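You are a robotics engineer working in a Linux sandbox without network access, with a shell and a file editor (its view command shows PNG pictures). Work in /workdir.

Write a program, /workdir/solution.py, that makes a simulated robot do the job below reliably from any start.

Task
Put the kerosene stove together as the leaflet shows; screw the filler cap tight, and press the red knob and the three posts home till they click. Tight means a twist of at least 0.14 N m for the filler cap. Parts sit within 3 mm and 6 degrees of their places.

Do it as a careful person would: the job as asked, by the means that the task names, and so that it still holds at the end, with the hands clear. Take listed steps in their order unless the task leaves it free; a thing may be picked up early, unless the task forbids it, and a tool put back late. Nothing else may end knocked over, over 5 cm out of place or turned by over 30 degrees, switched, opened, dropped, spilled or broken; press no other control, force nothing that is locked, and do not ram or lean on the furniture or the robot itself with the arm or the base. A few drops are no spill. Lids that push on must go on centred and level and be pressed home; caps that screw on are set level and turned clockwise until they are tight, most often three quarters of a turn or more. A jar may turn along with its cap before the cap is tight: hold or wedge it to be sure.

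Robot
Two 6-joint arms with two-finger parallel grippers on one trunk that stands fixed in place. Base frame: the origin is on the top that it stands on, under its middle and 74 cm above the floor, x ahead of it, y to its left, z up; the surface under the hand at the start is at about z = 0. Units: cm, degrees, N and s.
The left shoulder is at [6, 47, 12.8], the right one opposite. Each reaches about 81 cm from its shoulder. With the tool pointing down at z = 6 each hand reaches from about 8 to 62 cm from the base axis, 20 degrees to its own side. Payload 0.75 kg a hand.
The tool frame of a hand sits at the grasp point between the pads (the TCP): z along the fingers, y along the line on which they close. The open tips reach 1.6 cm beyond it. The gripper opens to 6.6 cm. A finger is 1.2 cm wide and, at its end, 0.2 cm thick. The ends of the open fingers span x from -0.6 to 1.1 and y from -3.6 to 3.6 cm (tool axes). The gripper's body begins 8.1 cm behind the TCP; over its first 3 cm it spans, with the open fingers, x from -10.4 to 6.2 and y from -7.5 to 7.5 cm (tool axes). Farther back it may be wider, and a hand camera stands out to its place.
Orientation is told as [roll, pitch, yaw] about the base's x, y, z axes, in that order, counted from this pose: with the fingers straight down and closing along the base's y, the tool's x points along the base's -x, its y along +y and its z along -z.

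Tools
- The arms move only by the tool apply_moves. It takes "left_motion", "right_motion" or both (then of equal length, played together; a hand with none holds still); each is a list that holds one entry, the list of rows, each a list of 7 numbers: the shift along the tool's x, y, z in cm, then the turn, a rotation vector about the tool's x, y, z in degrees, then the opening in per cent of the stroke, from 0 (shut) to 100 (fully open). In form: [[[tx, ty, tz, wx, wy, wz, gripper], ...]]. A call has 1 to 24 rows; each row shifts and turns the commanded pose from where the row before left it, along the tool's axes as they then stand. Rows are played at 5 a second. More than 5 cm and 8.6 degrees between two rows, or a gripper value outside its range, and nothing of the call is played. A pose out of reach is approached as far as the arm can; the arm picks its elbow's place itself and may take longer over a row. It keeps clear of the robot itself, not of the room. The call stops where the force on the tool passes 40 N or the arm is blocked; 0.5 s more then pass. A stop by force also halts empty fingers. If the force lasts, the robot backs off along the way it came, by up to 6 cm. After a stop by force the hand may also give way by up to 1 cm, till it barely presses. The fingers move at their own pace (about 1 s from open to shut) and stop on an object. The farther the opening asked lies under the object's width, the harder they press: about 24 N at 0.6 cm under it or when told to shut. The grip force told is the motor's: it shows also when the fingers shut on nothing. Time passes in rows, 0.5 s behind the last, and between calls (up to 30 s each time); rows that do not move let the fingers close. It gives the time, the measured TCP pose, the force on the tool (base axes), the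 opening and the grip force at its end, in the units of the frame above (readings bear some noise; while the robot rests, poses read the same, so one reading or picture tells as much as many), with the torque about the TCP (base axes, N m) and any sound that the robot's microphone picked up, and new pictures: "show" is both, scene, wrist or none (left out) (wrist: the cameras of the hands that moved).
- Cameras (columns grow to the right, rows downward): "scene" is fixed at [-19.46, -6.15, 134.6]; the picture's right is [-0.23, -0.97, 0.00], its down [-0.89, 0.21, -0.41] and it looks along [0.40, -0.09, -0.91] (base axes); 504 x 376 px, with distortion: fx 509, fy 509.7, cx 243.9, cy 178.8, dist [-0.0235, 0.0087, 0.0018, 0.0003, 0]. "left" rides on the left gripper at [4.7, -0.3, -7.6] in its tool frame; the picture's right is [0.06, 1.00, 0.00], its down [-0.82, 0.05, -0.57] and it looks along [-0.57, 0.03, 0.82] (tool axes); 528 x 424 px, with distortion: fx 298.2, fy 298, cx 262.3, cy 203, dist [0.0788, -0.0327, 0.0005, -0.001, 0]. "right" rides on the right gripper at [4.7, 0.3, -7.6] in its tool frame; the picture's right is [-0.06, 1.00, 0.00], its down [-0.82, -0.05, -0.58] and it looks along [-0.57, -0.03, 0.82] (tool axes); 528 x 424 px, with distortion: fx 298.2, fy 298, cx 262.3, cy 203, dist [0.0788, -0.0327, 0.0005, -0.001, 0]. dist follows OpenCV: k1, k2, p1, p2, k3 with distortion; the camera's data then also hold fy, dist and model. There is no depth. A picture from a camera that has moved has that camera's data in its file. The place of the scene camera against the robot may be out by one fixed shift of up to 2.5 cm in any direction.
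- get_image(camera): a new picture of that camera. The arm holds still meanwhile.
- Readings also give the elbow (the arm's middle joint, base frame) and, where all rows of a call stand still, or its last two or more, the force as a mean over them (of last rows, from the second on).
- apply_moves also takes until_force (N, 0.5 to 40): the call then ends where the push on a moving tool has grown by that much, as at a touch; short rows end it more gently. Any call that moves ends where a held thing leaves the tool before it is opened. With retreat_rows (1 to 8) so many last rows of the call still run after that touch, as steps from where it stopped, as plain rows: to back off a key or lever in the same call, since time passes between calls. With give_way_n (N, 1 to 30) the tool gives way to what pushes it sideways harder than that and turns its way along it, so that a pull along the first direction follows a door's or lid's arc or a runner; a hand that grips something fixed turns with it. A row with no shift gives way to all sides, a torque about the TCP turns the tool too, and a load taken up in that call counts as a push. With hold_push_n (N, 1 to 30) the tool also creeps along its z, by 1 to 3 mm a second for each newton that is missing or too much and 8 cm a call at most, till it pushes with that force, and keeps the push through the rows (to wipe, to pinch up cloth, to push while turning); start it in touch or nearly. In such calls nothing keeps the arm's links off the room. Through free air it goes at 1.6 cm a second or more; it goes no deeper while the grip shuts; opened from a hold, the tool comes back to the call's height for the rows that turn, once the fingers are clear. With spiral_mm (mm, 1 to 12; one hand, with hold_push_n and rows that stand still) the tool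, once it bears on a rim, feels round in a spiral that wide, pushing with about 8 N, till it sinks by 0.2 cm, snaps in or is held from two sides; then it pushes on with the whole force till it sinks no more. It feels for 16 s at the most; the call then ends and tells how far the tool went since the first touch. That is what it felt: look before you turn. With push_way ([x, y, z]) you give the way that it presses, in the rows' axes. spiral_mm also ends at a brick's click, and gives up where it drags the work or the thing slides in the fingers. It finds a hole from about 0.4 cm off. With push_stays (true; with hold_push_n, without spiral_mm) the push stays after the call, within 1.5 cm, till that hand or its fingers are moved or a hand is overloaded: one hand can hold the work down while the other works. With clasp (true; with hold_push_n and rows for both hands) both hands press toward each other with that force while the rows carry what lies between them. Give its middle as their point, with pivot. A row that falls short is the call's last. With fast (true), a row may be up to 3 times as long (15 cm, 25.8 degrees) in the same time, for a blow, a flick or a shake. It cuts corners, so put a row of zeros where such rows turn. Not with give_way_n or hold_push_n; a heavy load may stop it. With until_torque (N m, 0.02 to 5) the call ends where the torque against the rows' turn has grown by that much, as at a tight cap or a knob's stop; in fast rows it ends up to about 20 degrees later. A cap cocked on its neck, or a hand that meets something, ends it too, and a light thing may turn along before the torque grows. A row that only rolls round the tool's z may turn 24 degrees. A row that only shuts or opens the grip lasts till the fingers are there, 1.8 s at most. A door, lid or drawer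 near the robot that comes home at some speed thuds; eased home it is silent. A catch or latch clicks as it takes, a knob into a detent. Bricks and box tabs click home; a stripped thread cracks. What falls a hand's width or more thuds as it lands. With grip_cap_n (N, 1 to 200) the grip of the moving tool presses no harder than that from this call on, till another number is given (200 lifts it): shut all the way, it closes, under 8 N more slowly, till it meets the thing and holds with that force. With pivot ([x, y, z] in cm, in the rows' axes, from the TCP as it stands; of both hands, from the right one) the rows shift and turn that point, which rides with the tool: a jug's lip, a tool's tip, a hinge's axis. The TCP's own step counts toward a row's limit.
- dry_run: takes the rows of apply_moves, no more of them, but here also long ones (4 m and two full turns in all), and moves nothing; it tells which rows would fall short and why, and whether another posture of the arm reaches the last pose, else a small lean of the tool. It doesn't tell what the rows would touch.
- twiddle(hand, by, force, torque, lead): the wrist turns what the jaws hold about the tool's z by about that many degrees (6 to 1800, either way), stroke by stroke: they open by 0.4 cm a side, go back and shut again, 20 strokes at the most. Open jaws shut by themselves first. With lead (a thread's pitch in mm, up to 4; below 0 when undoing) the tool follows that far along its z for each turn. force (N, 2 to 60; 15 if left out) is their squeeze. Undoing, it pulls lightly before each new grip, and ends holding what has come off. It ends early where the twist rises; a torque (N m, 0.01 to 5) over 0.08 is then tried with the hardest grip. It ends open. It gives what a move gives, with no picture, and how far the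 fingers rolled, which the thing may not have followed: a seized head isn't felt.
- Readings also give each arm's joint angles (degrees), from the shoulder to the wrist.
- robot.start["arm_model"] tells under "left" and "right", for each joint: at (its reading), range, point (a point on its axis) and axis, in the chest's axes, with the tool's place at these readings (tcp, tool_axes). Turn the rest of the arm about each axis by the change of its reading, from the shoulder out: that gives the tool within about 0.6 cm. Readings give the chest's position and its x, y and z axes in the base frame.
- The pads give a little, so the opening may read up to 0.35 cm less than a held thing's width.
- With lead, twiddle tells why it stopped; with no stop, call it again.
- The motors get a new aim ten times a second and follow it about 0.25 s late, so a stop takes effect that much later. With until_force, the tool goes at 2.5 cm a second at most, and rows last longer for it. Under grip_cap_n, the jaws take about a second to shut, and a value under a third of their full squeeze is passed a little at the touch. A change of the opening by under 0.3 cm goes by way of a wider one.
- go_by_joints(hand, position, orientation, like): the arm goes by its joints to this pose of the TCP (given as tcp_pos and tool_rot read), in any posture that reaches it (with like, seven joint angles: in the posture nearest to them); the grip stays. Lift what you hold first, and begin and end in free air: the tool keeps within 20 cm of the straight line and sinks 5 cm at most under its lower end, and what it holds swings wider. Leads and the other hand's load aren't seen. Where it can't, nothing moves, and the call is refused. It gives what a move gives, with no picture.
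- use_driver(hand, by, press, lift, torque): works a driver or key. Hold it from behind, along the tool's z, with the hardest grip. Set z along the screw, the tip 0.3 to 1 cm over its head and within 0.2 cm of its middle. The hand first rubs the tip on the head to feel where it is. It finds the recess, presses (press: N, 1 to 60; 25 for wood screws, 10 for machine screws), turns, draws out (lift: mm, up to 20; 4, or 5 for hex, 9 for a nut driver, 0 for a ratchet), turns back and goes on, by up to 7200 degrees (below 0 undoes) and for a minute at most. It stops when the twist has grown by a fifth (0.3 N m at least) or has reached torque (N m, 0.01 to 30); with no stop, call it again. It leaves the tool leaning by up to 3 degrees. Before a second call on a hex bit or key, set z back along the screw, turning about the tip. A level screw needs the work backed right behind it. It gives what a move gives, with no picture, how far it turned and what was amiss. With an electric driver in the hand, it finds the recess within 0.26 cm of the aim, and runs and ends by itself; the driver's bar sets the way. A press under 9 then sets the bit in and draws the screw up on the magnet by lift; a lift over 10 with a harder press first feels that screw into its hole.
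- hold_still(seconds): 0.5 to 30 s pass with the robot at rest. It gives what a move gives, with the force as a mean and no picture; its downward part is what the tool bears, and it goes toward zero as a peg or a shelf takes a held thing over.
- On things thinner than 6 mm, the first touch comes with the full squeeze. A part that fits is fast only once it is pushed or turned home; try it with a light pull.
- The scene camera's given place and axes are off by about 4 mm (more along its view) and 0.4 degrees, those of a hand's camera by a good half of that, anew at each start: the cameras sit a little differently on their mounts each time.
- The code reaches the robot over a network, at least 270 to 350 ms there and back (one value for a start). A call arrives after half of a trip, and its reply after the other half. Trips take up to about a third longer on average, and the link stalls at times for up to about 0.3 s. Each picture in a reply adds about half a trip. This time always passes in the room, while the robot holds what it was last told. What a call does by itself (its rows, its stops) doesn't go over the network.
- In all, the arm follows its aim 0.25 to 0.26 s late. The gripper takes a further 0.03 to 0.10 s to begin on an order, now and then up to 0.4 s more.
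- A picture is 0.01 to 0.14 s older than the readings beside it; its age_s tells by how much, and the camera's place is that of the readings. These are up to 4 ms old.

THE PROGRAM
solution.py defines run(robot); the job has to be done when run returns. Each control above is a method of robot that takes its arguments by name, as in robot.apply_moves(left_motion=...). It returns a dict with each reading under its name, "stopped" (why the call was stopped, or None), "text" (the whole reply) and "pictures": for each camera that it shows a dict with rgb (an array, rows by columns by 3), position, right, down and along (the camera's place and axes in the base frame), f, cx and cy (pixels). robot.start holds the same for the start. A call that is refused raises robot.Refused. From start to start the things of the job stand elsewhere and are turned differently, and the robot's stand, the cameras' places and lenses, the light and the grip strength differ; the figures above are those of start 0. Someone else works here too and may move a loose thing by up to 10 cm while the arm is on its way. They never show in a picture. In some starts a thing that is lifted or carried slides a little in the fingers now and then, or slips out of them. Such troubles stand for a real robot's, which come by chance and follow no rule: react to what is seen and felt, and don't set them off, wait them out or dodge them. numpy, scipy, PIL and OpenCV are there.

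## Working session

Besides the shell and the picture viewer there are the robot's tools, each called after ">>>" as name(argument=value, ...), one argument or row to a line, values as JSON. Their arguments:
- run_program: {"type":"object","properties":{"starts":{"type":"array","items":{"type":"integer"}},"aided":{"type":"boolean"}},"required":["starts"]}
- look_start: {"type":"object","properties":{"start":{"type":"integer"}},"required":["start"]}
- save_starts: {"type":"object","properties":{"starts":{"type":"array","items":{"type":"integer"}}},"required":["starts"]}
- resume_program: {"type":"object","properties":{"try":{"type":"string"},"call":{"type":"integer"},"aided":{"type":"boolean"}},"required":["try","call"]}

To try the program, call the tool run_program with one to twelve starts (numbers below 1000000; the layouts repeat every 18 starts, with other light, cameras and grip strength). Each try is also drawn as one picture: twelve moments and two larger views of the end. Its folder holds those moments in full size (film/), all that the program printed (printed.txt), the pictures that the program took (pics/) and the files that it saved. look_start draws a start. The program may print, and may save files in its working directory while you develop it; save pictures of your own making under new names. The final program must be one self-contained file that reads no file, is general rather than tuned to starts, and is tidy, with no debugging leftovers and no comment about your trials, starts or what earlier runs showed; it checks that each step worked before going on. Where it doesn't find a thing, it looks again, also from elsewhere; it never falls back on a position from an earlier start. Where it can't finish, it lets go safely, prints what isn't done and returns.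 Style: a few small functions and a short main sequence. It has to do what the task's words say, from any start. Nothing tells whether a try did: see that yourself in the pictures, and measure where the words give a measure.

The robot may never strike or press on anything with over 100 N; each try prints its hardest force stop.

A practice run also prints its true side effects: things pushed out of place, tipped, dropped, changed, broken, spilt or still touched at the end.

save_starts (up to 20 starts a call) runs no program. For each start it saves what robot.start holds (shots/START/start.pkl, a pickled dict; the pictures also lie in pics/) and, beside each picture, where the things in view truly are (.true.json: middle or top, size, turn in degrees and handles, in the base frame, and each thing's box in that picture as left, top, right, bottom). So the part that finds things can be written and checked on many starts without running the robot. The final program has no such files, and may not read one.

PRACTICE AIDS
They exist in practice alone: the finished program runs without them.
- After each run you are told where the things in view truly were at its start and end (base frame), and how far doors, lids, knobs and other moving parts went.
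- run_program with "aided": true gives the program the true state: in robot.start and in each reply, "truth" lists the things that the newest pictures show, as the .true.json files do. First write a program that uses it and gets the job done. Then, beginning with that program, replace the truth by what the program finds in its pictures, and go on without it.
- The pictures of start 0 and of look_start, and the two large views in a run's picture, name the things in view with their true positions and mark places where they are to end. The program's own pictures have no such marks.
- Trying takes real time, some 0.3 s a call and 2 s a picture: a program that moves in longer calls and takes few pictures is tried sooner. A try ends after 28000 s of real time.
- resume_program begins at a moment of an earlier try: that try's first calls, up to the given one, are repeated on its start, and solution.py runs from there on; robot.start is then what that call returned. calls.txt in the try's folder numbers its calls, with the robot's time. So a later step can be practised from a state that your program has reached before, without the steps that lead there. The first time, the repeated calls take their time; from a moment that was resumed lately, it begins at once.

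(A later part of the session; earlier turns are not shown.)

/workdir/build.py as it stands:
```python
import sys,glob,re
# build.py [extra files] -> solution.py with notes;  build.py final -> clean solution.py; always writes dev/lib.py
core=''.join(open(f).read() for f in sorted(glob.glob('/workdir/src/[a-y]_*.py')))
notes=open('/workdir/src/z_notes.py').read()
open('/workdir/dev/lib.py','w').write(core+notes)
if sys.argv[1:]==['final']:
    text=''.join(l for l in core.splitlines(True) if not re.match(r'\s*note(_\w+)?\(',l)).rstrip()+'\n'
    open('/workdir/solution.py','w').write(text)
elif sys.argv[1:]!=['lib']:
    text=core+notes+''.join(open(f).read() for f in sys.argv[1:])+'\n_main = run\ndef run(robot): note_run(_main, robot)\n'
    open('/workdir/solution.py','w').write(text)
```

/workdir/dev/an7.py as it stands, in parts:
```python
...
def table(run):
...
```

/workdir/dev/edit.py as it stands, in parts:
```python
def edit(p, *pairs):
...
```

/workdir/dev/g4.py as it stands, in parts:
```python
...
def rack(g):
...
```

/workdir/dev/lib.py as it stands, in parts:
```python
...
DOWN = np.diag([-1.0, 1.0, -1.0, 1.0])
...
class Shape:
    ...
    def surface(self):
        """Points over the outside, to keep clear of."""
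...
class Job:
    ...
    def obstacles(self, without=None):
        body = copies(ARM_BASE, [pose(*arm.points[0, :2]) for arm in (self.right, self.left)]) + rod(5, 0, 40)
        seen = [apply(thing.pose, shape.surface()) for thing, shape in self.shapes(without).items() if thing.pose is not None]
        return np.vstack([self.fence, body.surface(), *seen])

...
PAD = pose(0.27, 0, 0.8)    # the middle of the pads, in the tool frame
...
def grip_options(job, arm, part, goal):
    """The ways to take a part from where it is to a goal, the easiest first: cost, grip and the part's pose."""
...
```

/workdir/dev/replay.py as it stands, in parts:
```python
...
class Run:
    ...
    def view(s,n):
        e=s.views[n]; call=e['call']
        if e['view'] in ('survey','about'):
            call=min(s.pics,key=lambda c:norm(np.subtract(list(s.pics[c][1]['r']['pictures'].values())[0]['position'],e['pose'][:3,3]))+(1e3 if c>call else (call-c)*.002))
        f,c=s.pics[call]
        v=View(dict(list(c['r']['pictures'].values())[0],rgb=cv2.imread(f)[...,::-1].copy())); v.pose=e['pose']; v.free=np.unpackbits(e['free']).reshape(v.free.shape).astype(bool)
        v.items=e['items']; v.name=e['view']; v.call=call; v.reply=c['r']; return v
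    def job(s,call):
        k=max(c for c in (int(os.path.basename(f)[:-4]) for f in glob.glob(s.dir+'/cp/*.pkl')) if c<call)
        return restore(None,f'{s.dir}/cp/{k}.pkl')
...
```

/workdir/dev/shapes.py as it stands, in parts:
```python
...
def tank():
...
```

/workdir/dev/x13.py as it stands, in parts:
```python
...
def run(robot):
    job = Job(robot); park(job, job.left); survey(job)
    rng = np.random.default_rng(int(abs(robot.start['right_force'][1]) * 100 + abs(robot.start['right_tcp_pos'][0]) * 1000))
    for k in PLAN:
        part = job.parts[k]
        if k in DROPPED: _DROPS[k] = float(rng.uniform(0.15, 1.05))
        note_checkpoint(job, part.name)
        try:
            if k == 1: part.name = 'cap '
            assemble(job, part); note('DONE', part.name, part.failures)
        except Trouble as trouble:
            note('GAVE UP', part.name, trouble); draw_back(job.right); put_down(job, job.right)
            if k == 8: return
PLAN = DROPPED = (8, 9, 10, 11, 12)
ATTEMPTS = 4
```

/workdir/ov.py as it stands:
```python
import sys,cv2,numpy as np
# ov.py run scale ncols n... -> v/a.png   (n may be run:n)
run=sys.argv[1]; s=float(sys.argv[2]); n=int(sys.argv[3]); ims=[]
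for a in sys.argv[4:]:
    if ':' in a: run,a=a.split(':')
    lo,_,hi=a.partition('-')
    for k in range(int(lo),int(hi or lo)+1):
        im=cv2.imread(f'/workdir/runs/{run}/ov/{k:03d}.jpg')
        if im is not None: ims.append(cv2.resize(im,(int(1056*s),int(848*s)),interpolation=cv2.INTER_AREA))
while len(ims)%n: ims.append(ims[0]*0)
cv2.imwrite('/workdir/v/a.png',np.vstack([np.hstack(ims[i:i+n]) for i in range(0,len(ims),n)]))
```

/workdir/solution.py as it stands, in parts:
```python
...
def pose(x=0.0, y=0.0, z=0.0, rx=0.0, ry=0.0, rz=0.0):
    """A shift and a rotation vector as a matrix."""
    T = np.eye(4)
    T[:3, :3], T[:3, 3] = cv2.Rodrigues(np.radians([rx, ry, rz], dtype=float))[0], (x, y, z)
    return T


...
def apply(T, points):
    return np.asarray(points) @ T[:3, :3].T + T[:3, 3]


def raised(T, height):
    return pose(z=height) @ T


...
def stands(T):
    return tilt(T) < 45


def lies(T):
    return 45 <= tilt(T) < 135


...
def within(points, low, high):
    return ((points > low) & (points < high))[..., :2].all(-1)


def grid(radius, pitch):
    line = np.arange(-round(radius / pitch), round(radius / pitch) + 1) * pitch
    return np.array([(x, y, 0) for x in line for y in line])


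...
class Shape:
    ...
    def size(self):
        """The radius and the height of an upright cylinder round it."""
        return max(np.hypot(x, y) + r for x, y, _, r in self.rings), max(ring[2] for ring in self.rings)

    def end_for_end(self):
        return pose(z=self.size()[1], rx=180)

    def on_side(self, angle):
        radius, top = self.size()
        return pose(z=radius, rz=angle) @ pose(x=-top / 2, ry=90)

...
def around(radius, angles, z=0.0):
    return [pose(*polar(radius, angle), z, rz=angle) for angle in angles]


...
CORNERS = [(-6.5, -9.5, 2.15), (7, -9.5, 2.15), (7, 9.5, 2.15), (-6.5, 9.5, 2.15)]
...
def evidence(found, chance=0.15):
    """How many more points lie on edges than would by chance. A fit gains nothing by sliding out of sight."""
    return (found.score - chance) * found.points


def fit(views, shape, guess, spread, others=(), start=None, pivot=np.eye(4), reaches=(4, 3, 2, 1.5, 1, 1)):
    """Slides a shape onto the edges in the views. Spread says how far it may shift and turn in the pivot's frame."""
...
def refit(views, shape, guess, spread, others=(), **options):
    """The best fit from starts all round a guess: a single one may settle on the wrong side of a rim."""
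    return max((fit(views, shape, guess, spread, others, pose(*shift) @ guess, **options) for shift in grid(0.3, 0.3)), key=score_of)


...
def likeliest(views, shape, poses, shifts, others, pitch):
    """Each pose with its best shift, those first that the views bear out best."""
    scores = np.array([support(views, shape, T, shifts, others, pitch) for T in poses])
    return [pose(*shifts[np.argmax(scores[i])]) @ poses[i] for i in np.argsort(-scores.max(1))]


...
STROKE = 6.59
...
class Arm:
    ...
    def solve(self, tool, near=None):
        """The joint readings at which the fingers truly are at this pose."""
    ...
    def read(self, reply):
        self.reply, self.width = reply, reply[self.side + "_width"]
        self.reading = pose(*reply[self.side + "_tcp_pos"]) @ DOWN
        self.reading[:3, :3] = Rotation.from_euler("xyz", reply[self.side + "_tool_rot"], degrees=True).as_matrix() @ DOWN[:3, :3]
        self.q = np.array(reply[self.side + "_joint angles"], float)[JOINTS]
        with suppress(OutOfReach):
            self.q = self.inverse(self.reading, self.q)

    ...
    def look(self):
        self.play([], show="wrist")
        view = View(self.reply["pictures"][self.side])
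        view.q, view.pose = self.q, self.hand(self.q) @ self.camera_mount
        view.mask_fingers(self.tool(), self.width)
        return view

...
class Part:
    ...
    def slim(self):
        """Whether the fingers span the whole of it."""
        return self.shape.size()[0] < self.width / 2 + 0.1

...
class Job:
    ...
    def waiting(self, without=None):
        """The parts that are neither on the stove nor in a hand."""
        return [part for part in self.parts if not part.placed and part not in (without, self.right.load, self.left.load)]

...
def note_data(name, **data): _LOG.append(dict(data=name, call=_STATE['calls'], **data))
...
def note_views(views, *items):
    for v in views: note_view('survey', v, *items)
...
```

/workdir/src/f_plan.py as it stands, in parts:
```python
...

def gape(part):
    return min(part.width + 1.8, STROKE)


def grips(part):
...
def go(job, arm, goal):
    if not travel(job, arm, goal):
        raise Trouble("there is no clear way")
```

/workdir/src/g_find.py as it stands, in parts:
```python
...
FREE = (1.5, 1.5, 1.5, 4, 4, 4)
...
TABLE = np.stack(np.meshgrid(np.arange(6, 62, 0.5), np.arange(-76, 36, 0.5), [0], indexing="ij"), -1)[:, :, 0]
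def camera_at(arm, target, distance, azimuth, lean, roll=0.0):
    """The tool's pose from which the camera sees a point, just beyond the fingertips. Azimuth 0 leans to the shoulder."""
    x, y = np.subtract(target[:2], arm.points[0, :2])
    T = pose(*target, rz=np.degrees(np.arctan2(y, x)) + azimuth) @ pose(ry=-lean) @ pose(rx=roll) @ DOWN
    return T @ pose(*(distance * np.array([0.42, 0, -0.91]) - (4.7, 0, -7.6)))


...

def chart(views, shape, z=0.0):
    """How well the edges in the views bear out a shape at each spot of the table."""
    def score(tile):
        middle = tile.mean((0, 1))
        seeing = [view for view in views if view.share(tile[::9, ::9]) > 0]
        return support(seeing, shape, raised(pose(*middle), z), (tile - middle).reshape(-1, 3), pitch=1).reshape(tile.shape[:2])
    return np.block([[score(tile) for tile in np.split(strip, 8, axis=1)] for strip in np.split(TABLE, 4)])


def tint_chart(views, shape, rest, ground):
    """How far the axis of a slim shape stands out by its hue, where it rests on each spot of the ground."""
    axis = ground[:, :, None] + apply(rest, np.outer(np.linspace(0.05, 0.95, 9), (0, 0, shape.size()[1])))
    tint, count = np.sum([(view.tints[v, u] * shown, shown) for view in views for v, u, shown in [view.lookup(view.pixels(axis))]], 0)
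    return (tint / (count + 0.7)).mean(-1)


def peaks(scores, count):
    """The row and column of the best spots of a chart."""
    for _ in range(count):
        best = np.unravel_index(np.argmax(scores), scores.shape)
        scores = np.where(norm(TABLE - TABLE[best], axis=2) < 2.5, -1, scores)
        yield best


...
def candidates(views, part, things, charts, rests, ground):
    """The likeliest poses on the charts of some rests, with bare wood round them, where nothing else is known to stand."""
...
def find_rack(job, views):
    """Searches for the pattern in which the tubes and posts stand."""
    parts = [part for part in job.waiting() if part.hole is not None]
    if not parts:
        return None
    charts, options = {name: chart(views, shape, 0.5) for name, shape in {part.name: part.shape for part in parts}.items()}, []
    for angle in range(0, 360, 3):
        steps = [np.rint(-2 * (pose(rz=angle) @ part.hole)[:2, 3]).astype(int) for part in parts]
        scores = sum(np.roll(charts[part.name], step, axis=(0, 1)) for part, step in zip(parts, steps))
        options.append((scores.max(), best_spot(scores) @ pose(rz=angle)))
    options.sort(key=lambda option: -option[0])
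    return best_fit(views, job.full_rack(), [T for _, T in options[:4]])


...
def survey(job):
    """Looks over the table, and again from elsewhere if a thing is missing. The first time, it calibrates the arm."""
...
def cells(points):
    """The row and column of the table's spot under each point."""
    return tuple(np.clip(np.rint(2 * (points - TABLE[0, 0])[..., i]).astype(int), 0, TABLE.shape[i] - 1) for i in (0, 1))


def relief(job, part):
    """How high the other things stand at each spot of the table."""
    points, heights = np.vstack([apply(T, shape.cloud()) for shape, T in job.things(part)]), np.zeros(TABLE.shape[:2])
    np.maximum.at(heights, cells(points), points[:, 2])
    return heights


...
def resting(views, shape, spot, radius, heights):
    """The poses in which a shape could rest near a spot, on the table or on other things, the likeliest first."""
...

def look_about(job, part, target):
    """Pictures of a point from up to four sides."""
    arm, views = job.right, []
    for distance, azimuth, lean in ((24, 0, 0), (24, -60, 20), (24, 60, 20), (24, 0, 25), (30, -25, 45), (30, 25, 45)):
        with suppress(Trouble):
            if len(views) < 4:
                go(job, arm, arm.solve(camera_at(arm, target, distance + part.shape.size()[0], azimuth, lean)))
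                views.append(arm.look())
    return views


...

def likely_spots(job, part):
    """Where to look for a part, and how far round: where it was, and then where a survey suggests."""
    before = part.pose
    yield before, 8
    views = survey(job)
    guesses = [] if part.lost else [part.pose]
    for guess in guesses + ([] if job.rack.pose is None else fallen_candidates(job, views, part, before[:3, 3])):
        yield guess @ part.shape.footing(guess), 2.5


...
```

```bash
cd /workdir && cat > /tmp/e4.py <<'E'
import sys; sys.path.insert(0,'/workdir/dev')
from edit import edit
edit('g_find.py',
("def chart(views, shape, z=0.0):\n    \"\"\"How well the edges in the views bear out a shape at each spot of the table.\"\"\"",
 "def chart(views, shape, rest=np.eye(4)):\n    \"\"\"How well the edges in the views bear out a shape that rests on each spot of the table.\"\"\""),
("raised(pose(*middle), z), (tile","pose(*middle) @ rest, (tile"),
("chart(views, shape, 0.5) for name","chart(views, shape, pose(z=0.5)) for name"),
(("def look_about","def likely_spots"),'''def askew(views, shape, seat, others):
    """The poses in which a shape could have stuck on the way into its seat, the likeliest first."""
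    shifts = np.vstack([grid(1.6, 0.4) + (0, 0, z) for z in np.arange(0, 2.1, 0.4)])
    return likeliest(views, shape, [seat @ pose(0, 0, 0, *angles) for angles in grid(24, 6)], shifts, others, 0.5)


def look_about(job, part, target):
    """Pictures of a point from up to four sides."""
    arm, views = job.right, []
    for distance, azimuth, lean in ((24, 0, 0), (24, -60, 20), (24, 60, 20), (24, 0, 25), (30, -25, 45), (30, 25, 45)):
        with suppress(Trouble):
            if len(views) < 4:
                go(job, arm, arm.solve(camera_at(arm, target, distance + part.shape.size()[0], azimuth, lean)))
                views.append(arm.look())
    return views


def examine(job, part, spot, radius):
    """Looks at a spot from several sides. Returns the best fit of a part that stands, leans or lies near it."""
    shape, others, heights, seat = part.shape, job.things(part), relief(job, part), job.tank.pose @ part.seat
    views = look_about(job, part, (*spot[:2, 3], heights[cells(spot[:3, 3] + grid(2, 0.5))].max()))
    note_data("examine", part=job.parts.index(part), spot=spot, radius=radius, poses=[view.pose for view in views], others=[T for _, T in others])
    if not views:
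        return None
    guesses = resting(views, shape, spot, radius, heights)[:10]
    if norm((spot - seat)[:2, 3]) < radius:
        guesses += [seat] + askew(views, shape, seat, others)[:6]
    found = max((fit(views, shape, T, FREE, others, reaches=(8, 6, 4, 3, 2, 1.5, 1, 1)) for T in guesses), key=evidence).pose
    alike = around(0, range(0, part.symmetry or 1, 10))
    if lies(found) or shape.size()[1] < 2:
        alike.append(shape.end_for_end())
    found = max((refit(views, shape, found @ turn, FREE, others) for turn in alike), key=lambda end: evidence(end, 0.3))
    note_views(views, (shape, found.pose))
    return found


def fallen_candidates(job, views, part, near):
    """Where a part may stand or lie after a fall near a point. A large one shows by its edges, a slim one by its hue."""
    rests = [np.eye(4)] + [part.shape.on_side(angle) for angle in np.arange(0, 180, min(70 / part.shape.size()[1], 15))]
    odds = within(TABLE, *job.area) / (1 + (norm(TABLE - near, axis=2) / 60) ** 2)
    if not part.slim():
        scores = np.max([chart(views, part.shape, rest) for rest in rests], 0)
        return [pose(*TABLE[spot]) for spot in peaks(scores * odds * (relief(job, part) < 3), 4)]
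    ground = TABLE + within(apply(inv(job.rack.pose), TABLE), CORNERS[0], CORNERS[2])[..., None] * (0, 0, CORNERS[0][2])
    things = [thing for thing in job.things(part) if thing[1] is not job.rack.pose]
    things += [(other.shape, job.rack.pose @ other.hole) for other in job.waiting(part) if other.hole is not None]
    return candidates(views, part, things, [odds * tint_chart(views, part.shape, rest, ground) for rest in rests], rests, ground)


'''),
("    views = survey(job)\n    guesses = [] if part.lost else [part.pose]\n","    views = survey(job)\n    note_data(\"fallen\", part=job.parts.index(part), before=before, poses=[view.pose for view in views])\n    guesses = [] if part.lost else [part.pose]\n"))
edit('f_plan.py',
('''def gape(part):
    return min(part.width + 1.8, STROKE)
''','''def gape(part):
    """How far the fingers open to take a part. On the stove there is less room."""
    return min(part.width + (1.2 if stands(part.pose) and part.pose[2, 3] > 8 else 1.8), STROKE)
'''))
E
python3 /tmp/e4.py && sed -i 's/_DROPS\[k\] = float(rng.uniform(0.15, 1.05))/_DROPS[k] = float(rng.uniform(0.6, 1.0))/; s/^PLAN = DROPPED = (8, 9, 10, 11, 12)/PLAN, DROPPED = (8, 9, 10, 11, 12), (9, 10, 11, 12)/; s/if k == 8: return/return/' dev/x13.py && python3 build.py dev/x13.py && python3 -c "import ast;ast.parse(open('solution.py').read())"
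```

```text
(no output)
```

>>> run_program(
  starts=[3,4,5,6,7,8,9,10],
  aided=true,
)

```text
start 3: the program ran to its end; ended at 698 s after 331 calls; force stops 0; side effects: none; picture: runs/038_start3/film.png
truly, at the start (base frame, cm): stove tank middle [33.0, -18.0, 4.3], turned -90.0 degrees; wick tube middle [24.5, 12.1, 3.1], turned 85.0 degrees; wick tube middle [24.0, 7.1, 3.1], turned 85.0 degrees; wick tube middle [23.6, 2.2, 3.1], turned 85.0 degrees; wick tube middle [23.1, -2.8, 3.1], turned 85.0 degrees; wick tube middle [28.5, 6.7, 3.1], turned 85.0 degrees; wick tube middle [28.0, 1.7, 3.1], turned 85.0 degrees; burner plate middle [45.2, 0.9, 1.0], turned -88.0 degrees; narrow sleeve middle [43.5, 14.3, 3.6], turned 92.0 degrees; wide sleeve middle [42.3, -55.4, 3.6], turned 93.0 degrees; heat shield middle [21.7, -56.7, 3.0], turned 88.0 degrees; flame spreader middle [48.4, -14.0, 1.2], turned 107.0 degrees; pot ring middle [41.5, -39.3, 1.2], turned -91.0 degrees; steel post middle [33.8, 9.8, 7.2], turned 85.0 degrees; steel post middle [33.2, 3.8, 7.2], turned 85.0 degrees; steel post middle [32.7, -2.2, 7.2], turned 85.0 degrees
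truly, at the end (base frame, cm): stove tank middle [33.0, -18.0, 4.3], turned -90.0 degrees; wick tube middle [24.5, 12.1, 3.1], turned 85.0 degrees; wick tube middle [24.0, 7.1, 3.1], turned 85.0 degrees; wick tube middle [23.6, 2.2, 3.1], turned 85.0 degrees; wick tube middle [23.1, -2.8, 3.1], turned 85.0 degrees; wick tube middle [28.5, 6.7, 3.1], turned 85.0 degrees; wick tube middle [28.0, 1.7, 3.1], turned 85.0 degrees; burner plate middle [32.6, -20.2, 9.2], turned -162.0 degrees; narrow sleeve middle [43.5, 14.3, 3.6], turned 92.0 degrees; wide sleeve middle [42.3, -55.4, 3.6], turned 93.0 degrees; heat shield middle [25.8, -53.7, 3.0], turned -93.0 degrees; flame spreader middle [48.4, -14.0, 1.2], turned 107.0 degrees; pot ring middle [41.5, -39.3, 1.2], turned -91.0 degrees; steel post middle [33.8, 9.8, 7.2], turned 85.0 degrees; steel post middle [33.2, 3.8, 7.2], turned 85.0 degrees; steel post middle [32.7, -2.2, 7.2], turned 85.0 degrees

start 4: the program ran to its end; ended at 869 s after 371 calls; force stops 0; side effects: none; picture: runs/038_start4/film.png
truly, at the start (base frame, cm): stove tank middle [33.0, -18.0, 4.3], turned -90.0 degrees; burner plate middle [39.6, 0.9, 1.0], turned -89.0 degrees; narrow sleeve middle [39.7, 13.3, 3.6], turned 83.0 degrees; wide sleeve middle [43.5, -58.7, 3.6], turned 79.0 degrees; heat shield middle [27.3, -56.7, 3.0], turned 99.0 degrees; flame spreader middle [48.4, -22.3, 1.2], turned 82.0 degrees; pot ring middle [38.7, -39.4, 1.2], turned -90.0 degrees; steel post middle [25.3, 8.9, 7.2], turned 65.0 degrees; steel post middle [22.8, 3.5, 7.2], turned 65.0 degrees; steel post middle [20.2, -1.9, 7.2], turned 65.0 degrees; filler cap middle [18.6, -24.0, 0.9], turned 65.0 degrees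; wick knob middle [24.0, -31.4, 1.0], turned 110.0 degrees; cinnamon cup middle [40.7, 47.5, 2.0], turned 90.0 degrees; coriander cup middle [32.3, 47.2, 2.0], turned 90.0 degrees; cardamom cup middle [32.7, 39.2, 2.0], turned 90.0 degrees; cup lid middle [41.0, 39.3, 0.6], turned 90.0 degrees
truly, at the end (base frame, cm): stove tank middle [33.0, -18.0, 4.3], turned -90.0 degrees; burner plate middle [33.9, -18.5, 9.6], turned -89.0 degrees; narrow sleeve middle [26.3, -54.4, 3.6], turned 120.0 degrees; wide sleeve middle [34.5, -18.8, 13.0], turned -56.0 degrees; heat shield middle [33.9, -18.6, 11.9], turned -150.0 degrees; flame spreader middle [48.4, -22.3, 1.2], turned 82.0 degrees; pot ring middle [38.7, -39.4, 1.2], turned -90.0 degrees; steel post middle [25.3, 8.9, 7.2], turned 65.0 degrees; steel post middle [22.8, 3.5, 7.2], turned 65.0 degrees; steel post middle [20.2, -1.9, 7.2], turned 65.0 degrees; filler cap middle [18.6, -24.0, 0.9], turned 65.0 degrees; wick knob middle [24.0, -31.4, 1.0], turned 110.0 degrees; cinnamon cup middle [40.7, 47.5, 2.0], turned 90.0 degrees; coriander cup middle [32.3, 47.2, 2.0], turned 90.0 degrees; cardamom cup middle [32.7, 39.2, 2.0], turned 90.0 degrees; cup lid middle [41.0, 39.3, 0.6], turned 90.0 degrees

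start 5: the program ran to its end; ended at 707 s after 305 calls; force stops 0; side effects: none; picture: runs/038_start5/film.png
truly, at the start (base frame, cm): stove tank middle [31.5, -18.6, 4.3], turned -88.0 degrees; wick tube middle [19.3, 16.5, 3.1], turned 72.0 degrees; wick tube middle [17.7, 11.7, 3.1], turned 72.0 degrees; wick tube middle [16.1, 7.0, 3.1], turned 72.0 degrees; wick tube middle [14.5, 2.2, 3.1], turned 72.0 degrees; wick tube middle [21.9, 10.3, 3.1], turned 72.0 degrees; wick tube middle [20.4, 5.5, 3.1], turned 72.0 degrees; burner plate middle [43.9, 1.3, 1.0], turned -93.0 degrees; narrow sleeve middle [44.7, 15.9, 3.6], turned 78.0 degrees; wide sleeve middle [40.0, -57.9, 3.6], turned 104.0 degrees; heat shield middle [21.9, -56.8, 3.0], turned 101.0 degrees; flame spreader middle [49.3, -20.5, 1.2], turned 113.0 degrees; pot ring middle [42.3, -40.8, 1.2], turned -90.0 degrees; steel post middle [27.8, 12.0, 7.2], turned 72.0 degrees; steel post middle [25.9, 6.3, 7.2], turned 72.0 degrees; steel post middle [24.0, 0.6, 7.2], turned 72.0 degrees
truly, at the end (base frame, cm): stove tank middle [31.5, -18.6, 4.3], turned -88.0 degrees; wick tube middle [19.2, 16.5, 3.1], turned 72.0 degrees; wick tube middle [17.7, 11.7, 3.1], turned 72.0 degrees; wick tube middle [16.1, 7.0, 3.1], turned 72.0 degrees; wick tube middle [14.5, 2.2, 3.1], turned 72.0 degrees; wick tube middle [21.9, 10.3, 3.1], turned 72.0 degrees; wick tube middle [20.3, 5.6, 3.1], turned 72.0 degrees; burner plate middle [29.4, -32.3, 3.9], turned -103.0 degrees; narrow sleeve middle [44.7, 15.9, 3.6], turned 78.0 degrees; wide sleeve middle [40.0, -57.9, 3.6], turned 104.0 degrees; heat shield middle [41.5, 1.3, 3.0], turned -93.0 degrees; pot ring middle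 [42.4, -40.9, 1.2], turned -90.0 degrees; steel post middle [27.8, 12.0, 7.2], turned 72.0 degrees; steel post middle [25.9, 6.3, 7.2], turned 72.0 degrees; steel post middle [23.4, 1.9, 7.1], turned 82.0 degrees; filler cap middle [16.5, -31.9, 0.9], turned 56.0 degrees

start 6: the program ran to its end; ended at 502 s after 248 calls; force stops 0; side effects: none; picture: runs/038_start6/film.png
truly, at the start (base frame, cm): stove tank middle [33.0, -28.0, 4.3], turned -90.0 degrees; wick tube middle [17.7, -9.1, 3.1], turned 93.0 degrees; wick tube middle [18.0, -14.1, 3.1], turned 93.0 degrees; wick tube middle [21.9, -3.9, 3.1], turned 93.0 degrees; wick tube middle [22.2, -8.9, 3.1], turned 93.0 degrees; burner plate middle [42.1, -9.7, 1.0], turned -83.0 degrees; narrow sleeve middle [34.9, 6.4, 3.6], turned 82.0 degrees; wide sleeve middle [36.7, -67.1, 3.6], turned 83.0 degrees; heat shield middle [20.7, -63.9, 3.0], turned 90.0 degrees; flame spreader middle [48.7, -25.8, 1.2], turned 88.0 degrees; pot ring middle [40.9, -49.7, 1.2], turned -91.0 degrees; steel post middle [26.7, -0.2, 7.2], turned 93.0 degrees; steel post middle [27.1, -6.1, 7.2], turned 93.0 degrees; steel post middle [27.4, -12.1, 7.2], turned 93.0 degrees; filler cap middle [14.6, -35.6, 0.9], turned 62.0 degrees; wick knob middle [23.5, -51.6, 1.0], turned 110.0 degrees
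truly, at the end (base frame, cm): stove tank middle [33.0, -28.0, 4.3], turned -90.0 degrees; wick tube middle [17.7, -9.1, 3.1], turned 93.0 degrees; wick tube middle [18.0, -14.1, 3.1], turned 93.0 degrees; wick tube middle [21.9, -3.9, 3.1], turned 93.0 degrees; wick tube middle [22.2, -8.9, 3.1], turned 93.0 degrees; burner plate middle [32.9, -30.3, 9.3], turned -86.0 degrees; narrow sleeve middle [34.9, 6.4, 3.6], turned 82.0 degrees; wide sleeve middle [36.7, -67.1, 3.6], turned 83.0 degrees; heat shield middle [42.5, -6.1, 3.0], turned -73.0 degrees; flame spreader middle [48.7, -25.8, 1.2], turned 88.0 degrees; pot ring middle [40.9, -49.7, 1.2], turned -91.0 degrees; steel post middle [26.7, -0.2, 7.2], turned 93.0 degrees; steel post middle [27.1, -6.1, 7.2], turned 93.0 degrees; steel post middle [27.4, -12.1, 7.2], turned 93.0 degrees; filler cap middle [14.6, -35.6, 0.9], turned 62.0 degrees; drilled holder middle [22.3, -6.4, 1.1], turned -87.0 degrees

start 7: the program ran to its end; ended at 806 s after 353 calls; force stops 0; side effects: none; picture: runs/038_start7/film.png
truly, at the start (base frame, cm): stove tank middle [34.1, -18.3, 4.3], turned -91.0 degrees; wick tube middle [18.7, 15.2, 3.1], turned 68.0 degrees; wick tube middle [16.8, 10.6, 3.1], turned 68.0 degrees; wick tube middle [15.0, 5.9, 3.1], turned 68.0 degrees; wick tube middle [13.1, 1.3, 3.1], turned 68.0 degrees; wick tube middle [21.0, 8.9, 3.1], turned 68.0 degrees; wick tube middle [19.1, 4.3, 3.1], turned 68.0 degrees; burner plate middle [42.8, 0.9, 1.0], turned -97.0 degrees; narrow sleeve middle [40.6, 16.7, 3.6], turned 107.0 degrees; wide sleeve middle [38.1, -57.5, 3.6], turned 68.0 degrees; heat shield middle [22.2, -54.9, 3.0], turned 68.0 degrees;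 flame spreader middle [49.4, -22.5, 1.2], turned 101.0 degrees; pot ring middle [39.5, -40.0, 1.2], turned -90.0 degrees; steel post middle [26.9, 10.3, 7.2], turned 68.0 degrees; steel post middle [24.7, 4.7, 7.2], turned 68.0 degrees; steel post middle [22.5, -0.8, 7.2], turned 68.0 degrees
truly, at the end (base frame, cm): stove tank middle [34.1, -18.3, 4.3], turned -91.0 degrees; wick tube middle [18.7, 15.2, 3.1], turned 68.0 degrees; wick tube middle [16.8, 10.6, 3.1], turned 68.0 degrees; wick tube middle [15.0, 5.9, 3.1], turned 68.0 degrees; wick tube middle [13.1, 1.3, 3.1], turned 68.0 degrees; wick tube middle [21.0, 8.9, 3.1], turned 68.0 degrees; wick tube middle [19.1, 4.3, 3.1], turned 68.0 degrees; burner plate middle [34.1, -18.4, 9.6], turned -151.0 degrees; narrow sleeve middle [34.1, -18.4, 12.5], turned -20.0 degrees; wide sleeve middle [34.1, -18.2, 12.5], turned 139.0 degrees; heat shield middle [34.1, -18.3, 11.9], turned -174.0 degrees; flame spreader middle [34.1, -18.3, 16.6], turned 60.0 degrees; pot ring middle [39.6, -40.1, 1.2], turned -90.0 degrees; steel post middle [26.9, 10.3, 7.2], turned 68.0 degrees; steel post middle [24.7, 4.7, 7.2], turned 68.0 degrees; steel post middle [22.5, -0.8, 7.2], turned 68.0 degrees

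start 8: the program ran to its end; ended at 466 s after 204 calls; force stops 0; side effects: none; picture: runs/038_start8/film.png
truly, at the start (base frame, cm): stove tank middle [32.8, -23.7, 4.3], turned -91.0 degrees; wick tube middle [21.1, 11.3, 3.1], turned 85.0 degrees; wick tube middle [20.6, 6.3, 3.1], turned 85.0 degrees; wick tube middle [20.2, 1.3, 3.1], turned 85.0 degrees; wick tube middle [19.8, -3.7, 3.1], turned 85.0 degrees; wick tube middle [25.1, 5.9, 3.1], turned 85.0 degrees; wick tube middle [24.7, 0.9, 3.1], turned 85.0 degrees; burner plate middle [45.9, -4.4, 1.0], turned -87.0 degrees; narrow sleeve middle [42.1, 8.9, 3.6], turned 117.0 degrees; wide sleeve middle [45.6, -61.5, 3.6], turned 80.0 degrees; heat shield middle [22.6, -56.0, 3.0], turned 75.0 degrees; flame spreader middle [49.6, -26.7, 1.2], turned 107.0 degrees; pot ring middle [39.5, -45.0, 1.2], turned -90.0 degrees; steel post middle [30.4, 9.0, 7.2], turned 85.0 degrees; steel post middle [29.9, 3.0, 7.2], turned 85.0 degrees; steel post middle [29.4, -3.0, 7.2], turned 85.0 degrees
truly, at the end (base frame, cm): stove tank middle [32.8, -23.7, 4.3], turned -91.0 degrees; wick tube middle [21.1, 11.3, 3.1], turned 85.0 degrees; wick tube middle [20.6, 6.3, 3.1], turned 85.0 degrees; wick tube middle [20.2, 1.3, 3.1], turned 85.0 degrees; wick tube middle [19.8, -3.7, 3.1], turned 85.0 degrees; wick tube middle [25.1, 5.9, 3.1], turned 85.0 degrees; wick tube middle [24.7, 0.9, 3.1], turned 85.0 degrees; burner plate middle [32.8, -23.9, 9.6], turned -90.0 degrees; narrow sleeve middle [42.1, 8.9, 3.6], turned 117.0 degrees; wide sleeve middle [45.6, -61.5, 3.6], turned 80.0 degrees; heat shield middle [44.7, -31.1, 6.0], turned 41.0 degrees; flame spreader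 middle [49.7, -26.6, 1.2], turned 108.0 degrees; pot ring middle [39.5, -45.0, 1.2], turned -90.0 degrees; steel post middle [30.4, 9.0, 7.2], turned 85.0 degrees; steel post middle [29.9, 3.0, 7.2], turned 85.0 degrees; steel post middle [29.4, -3.0, 7.2], turned 85.0 degrees

start 9: the program ran to its end; ended at 560 s after 291 calls; force stops 0; side effects: none; picture: runs/038_start9/film.png
truly, at the start (base frame, cm): stove tank middle [33.0, -18.0, 4.3], turned -90.0 degrees; wick tube middle [24.0, 12.9, 3.1], turned 79.0 degrees; wick tube middle [27.5, 7.2, 3.1], turned 79.0 degrees; wick tube middle [26.6, 2.2, 3.1], turned 79.0 degrees; burner plate middle [45.0, 0.3, 1.0], turned -87.0 degrees; narrow sleeve middle [44.7, 14.7, 3.6], turned 60.0 degrees; wide sleeve middle [39.9, -57.9, 3.6], turned 78.0 degrees; heat shield middle [22.1, -55.6, 3.0], turned 120.0 degrees; flame spreader middle [48.6, -23.6, 1.2], turned 69.0 degrees; pot ring middle [39.5, -40.0, 1.2], turned -90.0 degrees; steel post middle [33.1, 9.7, 7.2], turned 79.0 degrees; steel post middle [32.0, 3.8, 7.2], turned 79.0 degrees; steel post middle [30.9, -2.1, 7.2], turned 79.0 degrees; filler cap middle [18.7, -25.8, 0.9], turned 99.0 degrees; wick knob middle [21.2, -38.2, 1.0], turned 78.0 degrees; cinnamon cup middle [40.7, 47.5, 2.0], turned 90.0 degrees
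truly, at the end (base frame, cm): stove tank middle [33.0, -18.0, 4.3], turned -90.0 degrees; wick tube middle [24.0, 12.9, 3.1], turned 79.0 degrees; wick tube middle [23.1, 8.0, 3.1], turned 79.0 degrees; wick tube middle [22.2, 3.1, 3.1], turned 79.0 degrees; wick tube middle [21.3, -1.8, 3.1], turned 79.0 degrees; wick tube middle [27.5, 7.2, 3.1], turned 79.0 degrees; wick tube middle [26.6, 2.2, 3.1], turned 79.0 degrees; burner plate middle [35.9, -22.5, 8.4], turned -88.0 degrees; narrow sleeve middle [44.7, 14.7, 3.6], turned 60.0 degrees; wide sleeve middle [39.9, -57.9, 3.6], turned 78.0 degrees; heat shield middle [15.7, -13.4, 3.0], turned -114.0 degrees; flame spreader middle [48.6, -23.6, 1.2], turned 69.0 degrees; pot ring middle [39.5, -40.0, 1.2], turned -90.0 degrees; steel post middle [33.1, 9.7, 7.2], turned 79.0 degrees; steel post middle [32.0, 3.8, 7.2], turned 79.0 degrees; steel post middle [30.9, -2.1, 7.2], turned 79.0 degrees

start 10: the program ran to its end; ended at 440 s after 191 calls; force stops 0; side effects: none; picture: runs/038_start10/film.png
truly, at the start (base frame, cm): stove tank middle [33.0, -18.0, 4.3], turned -90.0 degrees; wick tube middle [18.5, 16.3, 3.1], turned 85.0 degrees; wick tube middle [18.0, 11.4, 3.1], turned 85.0 degrees; wick tube middle [17.6, 6.4, 3.1], turned 85.0 degrees; wick tube middle [17.2, 1.4, 3.1], turned 85.0 degrees; wick tube middle [22.5, 11.0, 3.1], turned 85.0 degrees; wick tube middle [22.1, 6.0, 3.1], turned 85.0 degrees; burner plate middle [40.5, 1.3, 1.0], turned -91.0 degrees; narrow sleeve middle [43.8, 16.2, 3.6], turned 86.0 degrees; wide sleeve middle [43.7, -58.9, 3.6], turned 83.0 degrees; heat shield middle [24.8, -54.5, 3.0], turned 98.0 degrees; flame spreader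 middle [48.8, -16.1, 1.2], turned 59.0 degrees; pot ring middle [44.6, -40.3, 1.2], turned -93.0 degrees; steel post middle [27.8, 14.0, 7.2], turned 85.0 degrees; steel post middle [27.3, 8.0, 7.2], turned 85.0 degrees; steel post middle [26.7, 2.1, 7.2], turned 85.0 degrees
truly, at the end (base frame, cm): stove tank middle [33.0, -18.0, 4.3], turned -90.0 degrees; wick tube middle [18.5, 16.3, 3.1], turned 85.0 degrees; wick tube middle [18.0, 11.4, 3.1], turned 85.0 degrees; wick tube middle [17.6, 6.4, 3.1], turned 85.0 degrees; wick tube middle [17.2, 1.4, 3.1], turned 85.0 degrees; wick tube middle [22.5, 11.0, 3.1], turned 85.0 degrees; wick tube middle [22.1, 6.0, 3.1], turned 85.0 degrees; burner plate middle [32.9, -20.5, 9.2], turned -145.0 degrees; narrow sleeve middle [43.8, 16.2, 3.6], turned 86.0 degrees; wide sleeve middle [43.7, -58.9, 3.6], turned 83.0 degrees; heat shield middle [26.9, -54.2, 3.0], turned 7.0 degrees; flame spreader middle [48.8, -16.1, 1.2], turned 59.0 degrees; pot ring middle [44.6, -40.3, 1.2], turned -93.0 degrees; steel post middle [27.8, 14.0, 7.2], turned 85.0 degrees; steel post middle [27.3, 8.0, 7.2], turned 85.0 degrees; steel post middle [26.7, 2.1, 7.2], turned 85.0 degrees
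```

```bash
cd /workdir && cat > dev/drops.sh <<'E'
for d in runs/$1; do echo == $d; grep -E "DROP|examined|TROUBLE|DONE|GAVE|Error" -A1 $d/log.txt | grep -E "DROP|examined|TROUBLE|DONE|GAVE|truth|Error" | grep -v "on purpose" | sed -E 's/np.float64\(([0-9.]{4})[0-9]*\)/\1/; s/array//' | cut -c1-${2:-150}; done
E
bash dev/drops.sh '038*'
```

```text
== runs/038_start10
[98 198] DONE plate 0
[105 218] TROUBLE the fingers missed the shield
[111 231] TROUBLE the shield is not where it was
[124 252] examined [ 24.36 -54.37   0.  ] (([ 29.73, -57.71,   3.14]), 1, 0.62, 672)
[124 252] truth [('heat shield', 30.4, -57.8, 3.0, 0, 99.0)]
[134 300] DROP shield 0.94 [ 32.25 -18.01  13.74] 0.36
[151 334] examined [ 32.25 -18.01  10.6 ] (([ 33.48, -24.57,  10.13]), 29, 0.58, 1070)
[151 334] truth [('heat shield', 34.1, -24.5, 10.0, 30, 173.0)]
[180 417] TROUBLE the shield has not gone home
[180 417] GAVE UP shield the shield has not gone home
== runs/038_start3
[100 195] DONE plate 0
[109 222] DROP shield 0.84 [ 35.55 -24.51  14.  ] 0.37
[126 255] examined [ 35.55 -24.51   9.3 ] (([ 31.5 , -19.78,  11.5 ]), 27, 0.28, 1164)
[126 255] truth [('heat shield', 30.2, -34.0, 3.2, 2, 159.0)]
[193 422] examined [ 31. -34.   0.] (([ 30.81, -34.41,   3.22]), 2, 0.54, 1084)
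[193 422] truth [('heat shield', 30.2, -34.0, 3.2, 2, 159.0)]
[210 465] TROUBLE the stove is not where it was
[279 606] TROUBLE the stove is not where it was
[319 672] TROUBLE the stove is not where it was
[319 672] GAVE UP shield the stove is not where it was
== runs/038_start4
[70 144] TROUBLE the plate has left the fingers
[87 177] examined [38.7   1.17  0.  ] (([38.69,  1.11,  1.09]), 1, 0.55, 2668)
[87 177] truth [('burner plate', 39.4, 0.7, 1.0, 0, -91.0)]
[121 269] DONE plate 1
[124 281] TROUBLE the shield is not where it was
[137 307] examined [ 27.23 -56.47   0.  ] (([ 31.39, -56.24,   3.23]), 1, 0.59, 655)
[137 307] truth [('heat shield', 31.5, -56.7, 3.0, 0, 98.0)]
[147 348] DROP shield 0.68 [ 37.5  -29.91  12.01] 0.45
[164 384] examined [ 37.5  -29.91   0.3 ] (([ 37.44, -32.25,   5.44]), 27, 0.54, 1337)
[164 384] truth [('heat shield', 37.8, -32.7, 5.4, 27, 147.0)]
[194 461] DONE shield 2
[203 490] DROP wide sleeve 0.79 [ 37.86 -26.45  17.88] 0.17
[219 523] examined [ 37.86 -26.45   0.  ] (([ 39.99, -34.03,   4.91]), 86, 0.62, 1105)
[219 523] truth [('wide sleeve', 40.3, -34.5, 4.8, 94, 19.0)]
[246 599] DONE wide sleeve 1
[294 712] DROP narrow sleeve 0.99 [ 32.6  -17.53  17.78] 0.18
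[310 741] examined [ 32.6  -17.53  10.6 ] (([ 33.45, -16.26,  13.95]), 10, 0.57, 668)
[310 741] truth [('narrow sleeve', 33.9, -16.6, 13.9, 10, 112.0)]
[334 804] TROUBLE the narrow sleeve has caught on a rim
[349 827] TROUBLE the narrow sleeve has caught on a rim
[360 845] TROUBLE the narrow sleeve has caught on a rim
[360 845] GAVE UP narrow sleeve the narrow sleeve has caught on a rim
== runs/038_start5
[90 186] DONE plate 0
[99 215] DROP shield 0.86 [ 34.03 -25.2   14.11] 0.17
[116 248] examined [ 34.03 -25.2    8.85] (([ 28.8 , -33.95,   6.65]), 26, 0.28, 987)
[116 248] truth [('heat shield', 24.0, -46.7, 6.1, 90, 28.0)]
[186 439] examined [ 29.45 -32.6    0.  ] (([ 28.66, -33.17,   6.83]), 118, 0.27, 1028)
[186 439] truth [('heat shield', 24.0, -46.7, 6.1, 90, 28.0)]
[193 456] examined [ 24.  -47.5   0. ] (([ 23.91, -47.36,   6.18]), 91, 0.49, 380)
[193 456] truth [('heat shield', 24.0, -46.7, 6.1, 90, 28.0)]
[211 501] TROUBLE the stove is not where it was
[265 596] TROUBLE the shield has left the fingers
[281 628] examined [28.98 -6.27  0.  ] (([33.98,  1.14,  6.15]), 90, 0.52, 1135)
[281 628] truth [('heat shield', 33.2, 2.1, 6.1, 90, -71.0)]
[293 682] TROUBLE the stove is not where it was
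[293 682] GAVE UP shield the stove is not where it was
== runs/038_start6
[92 182] DONE plate 0
[101 212] DROP shield 0.82 [ 35.09 -34.7   14.14] 0.18
[119 252] examined [ 35.09 -34.7    4.9 ] (([ 29.46, -43.67,   5.33]), 24, 0.62, 1071)
[119 252] truth [('heat shield', 29.6, -44.0, 5.3, 25, 178.0)]
[151 342] TROUBLE the shield has not gone home
[159 353] TROUBLE the stove is not where it was
[233 476] TROUBLE the shield has not gone home
[233 476] GAVE UP shield the shield has not gone home
== runs/038_start7
[94 190] DONE plate 0
[103 218] DROP shield 0.78 [ 36.06 -28.29  12.51] 0.11
[121 257] examined [ 36.06 -28.29   0.  ] (([ 37.28, -36.41,   3.44]), 1, 0.53, 1164)
[121 257] truth [('heat shield', 37.7, -36.5, 3.3, 0, 151.0)]
[152 342] DONE shield 1
[161 370] DROP wide sleeve 0.67 [ 38.96 -30.04  11.59] 0.31
[178 408] examined [ 38.96 -30.04   0.  ] (([ 41.76, -34.7 ,   3.87]), 0, 0.59, 1104)
[178 408] truth [('wide sleeve', 42.2, -34.8, 3.9, 0, 53.0)]
[205 478] DONE wide sleeve 1
[253 593] DROP narrow sleeve 0.91 [ 34.28 -17.22  19.89] 0.43
[269 623] examined [ 34.28 -17.22  10.6 ] (([ 33.88, -16.54,  14.05]), 6, 0.52, 708)
[269 623] truth [('narrow sleeve', 34.2, -16.5, 14.1, 6, 100.0)]
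[305 699] DONE narrow sleeve 1
[314 725] DROP spreader 0.95 [ 34.22 -18.47  19.35] 0.1
[330 755] examined [ 34.22 -18.47  10.6 ] (([ 36.37, -18.31,  17.21]), 3, 0.46, 701)
[330 755] truth [('flame spreader', 36.8, -18.2, 17.3, 0, 77.0)]
[353 805] DONE spreader 1
== runs/038_start8
[92 181] DONE plate 0
[101 208] DROP shield 0.9 [ 33.38 -26.24  13.97] 0.22
[119 247] examined [ 33.38 -26.24   8.85] (([ 32.51, -23.6 ,  12.68]), 2, 0.26, 1316)
[119 247] truth [('heat shield', 44.7, -31.1, 6.0, 90, 41.0)]
[196 430] examined [ 44.5 -31.    0. ] (([ 44.63, -30.55,   6.1 ]), 90, 0.58, 1232)
[196 430] truth [('heat shield', 44.7, -31.1, 6.0, 90, 41.0)]
[196 430] TROUBLE the shield is out of reach
[199 447] TROUBLE the shield is out of reach
[202 457] TROUBLE the shield is out of reach
[202 457] GAVE UP shield the shield is out of reach
== runs/038_start9
[93 182] DONE plate 0
[102 209] DROP shield 0.83 [ 35.38 -26.13  14.27] 0.17
[119 242] examined [ 35.38 -26.13   4.9 ] (([ 40.92, -29.58,   5.87]), 29, 0.59, 1291)
[119 242] truth [('heat shield', 40.8, -28.9, 5.8, 29, -167.0)]
[133 300] TROUBLE the stove is not where it was
[205 418] TROUBLE the stove is not where it was
[279 538] TROUBLE the stove is not where it was
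[279 538] GAVE UP shield the stove is not where it was
```

```bash
cd /workdir && python3 build.py lib && cat > dev/t41.py <<'E'
from replay import *
import time
r=Run('038_start8'); job=r.job(190); arm=job.right
rng=np.random.default_rng(0)
def G(leans):
    def grips(part):
        for lean, flip in product(leans, (0, 180)):
            at = pose(rz=part.phase) @ pose(0, part.offset, part.level, rz=flip)
            yield at @ pose(ry=-lean) @ DOWN @ inv(PAD), ((lean - 8) / (20 if lean > 0 else 12)) ** 2
    return grips
for k in (9,10):
    part=job.parts[k]; part.lost=False; seat=job.tank.pose@part.seat
    obs=job.obstacles(part); obs=obs[obs[:,2]>0.5]
    poses=[pose(44.63,-30.55)@part.shape.on_side(a) for a in (41-90,41)][:2 if k==9 else 0]
    while len(poses)<10:
        T=pose(rng.uniform(15,52),rng.uniform(-58,-25))@part.shape.on_side(rng.uniform(0,180))
        P=apply(T,part.shape.surface())
        if norm(P[:,None]-obs[None],axis=2).min()>1 and norm((T-job.tank.pose)[:2,3])>13: poses.append(T)
    for T in poses:
        part.pose=T; out=[]
        for leans in (range(-32,41,12),(-56,-44,52,64)):
            lib.grips=G(leans); t=time.time(); o=grip_options(job,arm,part,seat)
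            out.append((len(o),round(o[0][0],1) if o else None))
        print(part.name,apply(T,(0,0,3))[:2],round(np.degrees(np.arctan2(T[1,2],T[0,2])))%180,out,flush=True)
E
cd dev && time python3 t41.py
```

```text
shield [ 44.63 -30.55] 131 [(15, np.float64(10.9)), (46, np.float64(9.6))]
shield [ 44.63 -30.55] 41 [(55, np.float64(4.5)), (40, np.float64(9.0))]
shield [ 38.57 -49.1 ] 7 [(56, np.float64(5.7)), (60, np.float64(9.0))]
shield [ 15.61 -31.16] 164 [(103, np.float64(3.4)), (64, np.float64(8.5))]
shield [ 49.6  -31.08] 0 [(16, np.float64(9.7)), (32, np.float64(10.8))]
shield [ 19.6  -35.87] 116 [(112, np.float64(3.6)), (63, np.float64(8.4))]
shield [ 28.24 -39.14] 58 [(55, np.float64(4.6)), (49, np.float64(8.7))]
shield [ 36.99 -46.85] 70 [(56, np.float64(4.4)), (62, np.float64(8.5))]
shield [ 47.94 -50.5 ] 112 [(56, np.float64(4.4)), (34, np.float64(8.6))]
shield [ 27.44 -53.04] 81 [(43, np.float64(5.1)), (33, np.float64(8.5))]
wide sleeve [ 19.49 -37.38] 167 [(66, np.float64(7.3)), (57, np.float64(9.1))]
wide sleeve [ 49.88 -54.66] 131 [(49, np.float64(5.8)), (32, np.float64(9.4))]
wide sleeve [ 48.72 -26.09] 3 [(0, None), (2, np.float64(24.2))]
wide sleeve [ 47.55 -25.7 ] 172 [(0, None), (0, None)]
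wide sleeve [ 45.96 -44.6 ] 149 [(22, np.float64(8.4)), (29, np.float64(9.2))]
wide sleeve [ 50.47 -54.06] 156 [(17, np.float64(10.8)), (31, np.float64(9.7))]
wide sleeve [ 47.87 -31.71] 120 [(8, np.float64(12.7)), (45, np.float64(12.4))]
wide sleeve [ 21.45 -36.15] 35 [(0, None), (5, np.float64(23.5))]
wide sleeve [ 41.66 -55.67] 71 [(48, np.float64(5.8)), (32, np.float64(8.8))]
wide sleeve [ 17.94 -39.25] 36 [(0, None), (19, np.float64(15.1))]
real	2m0.702s
user	2m0.034s
sys	0m0.361s
```

```bash
cd /workdir && grep -E "view .* (survey|pre)" runs/038_start8/log.txt | tail -5; python3 ov.py 038_start8 0.6 2 $(ls runs/038_start8/ov | tail -4 | head -1 | cut -c1-3 | sed 's/^0*//')-$(ls runs/038_start8/ov | tail -1 | cut -c1-3| sed 's/^0*//')
```

```text
[183 371] view 48 survey
[196 430] view 49 survey
[196 430] view 50 survey
[196 430] view 51 survey
[196 430] view 52 survey
```

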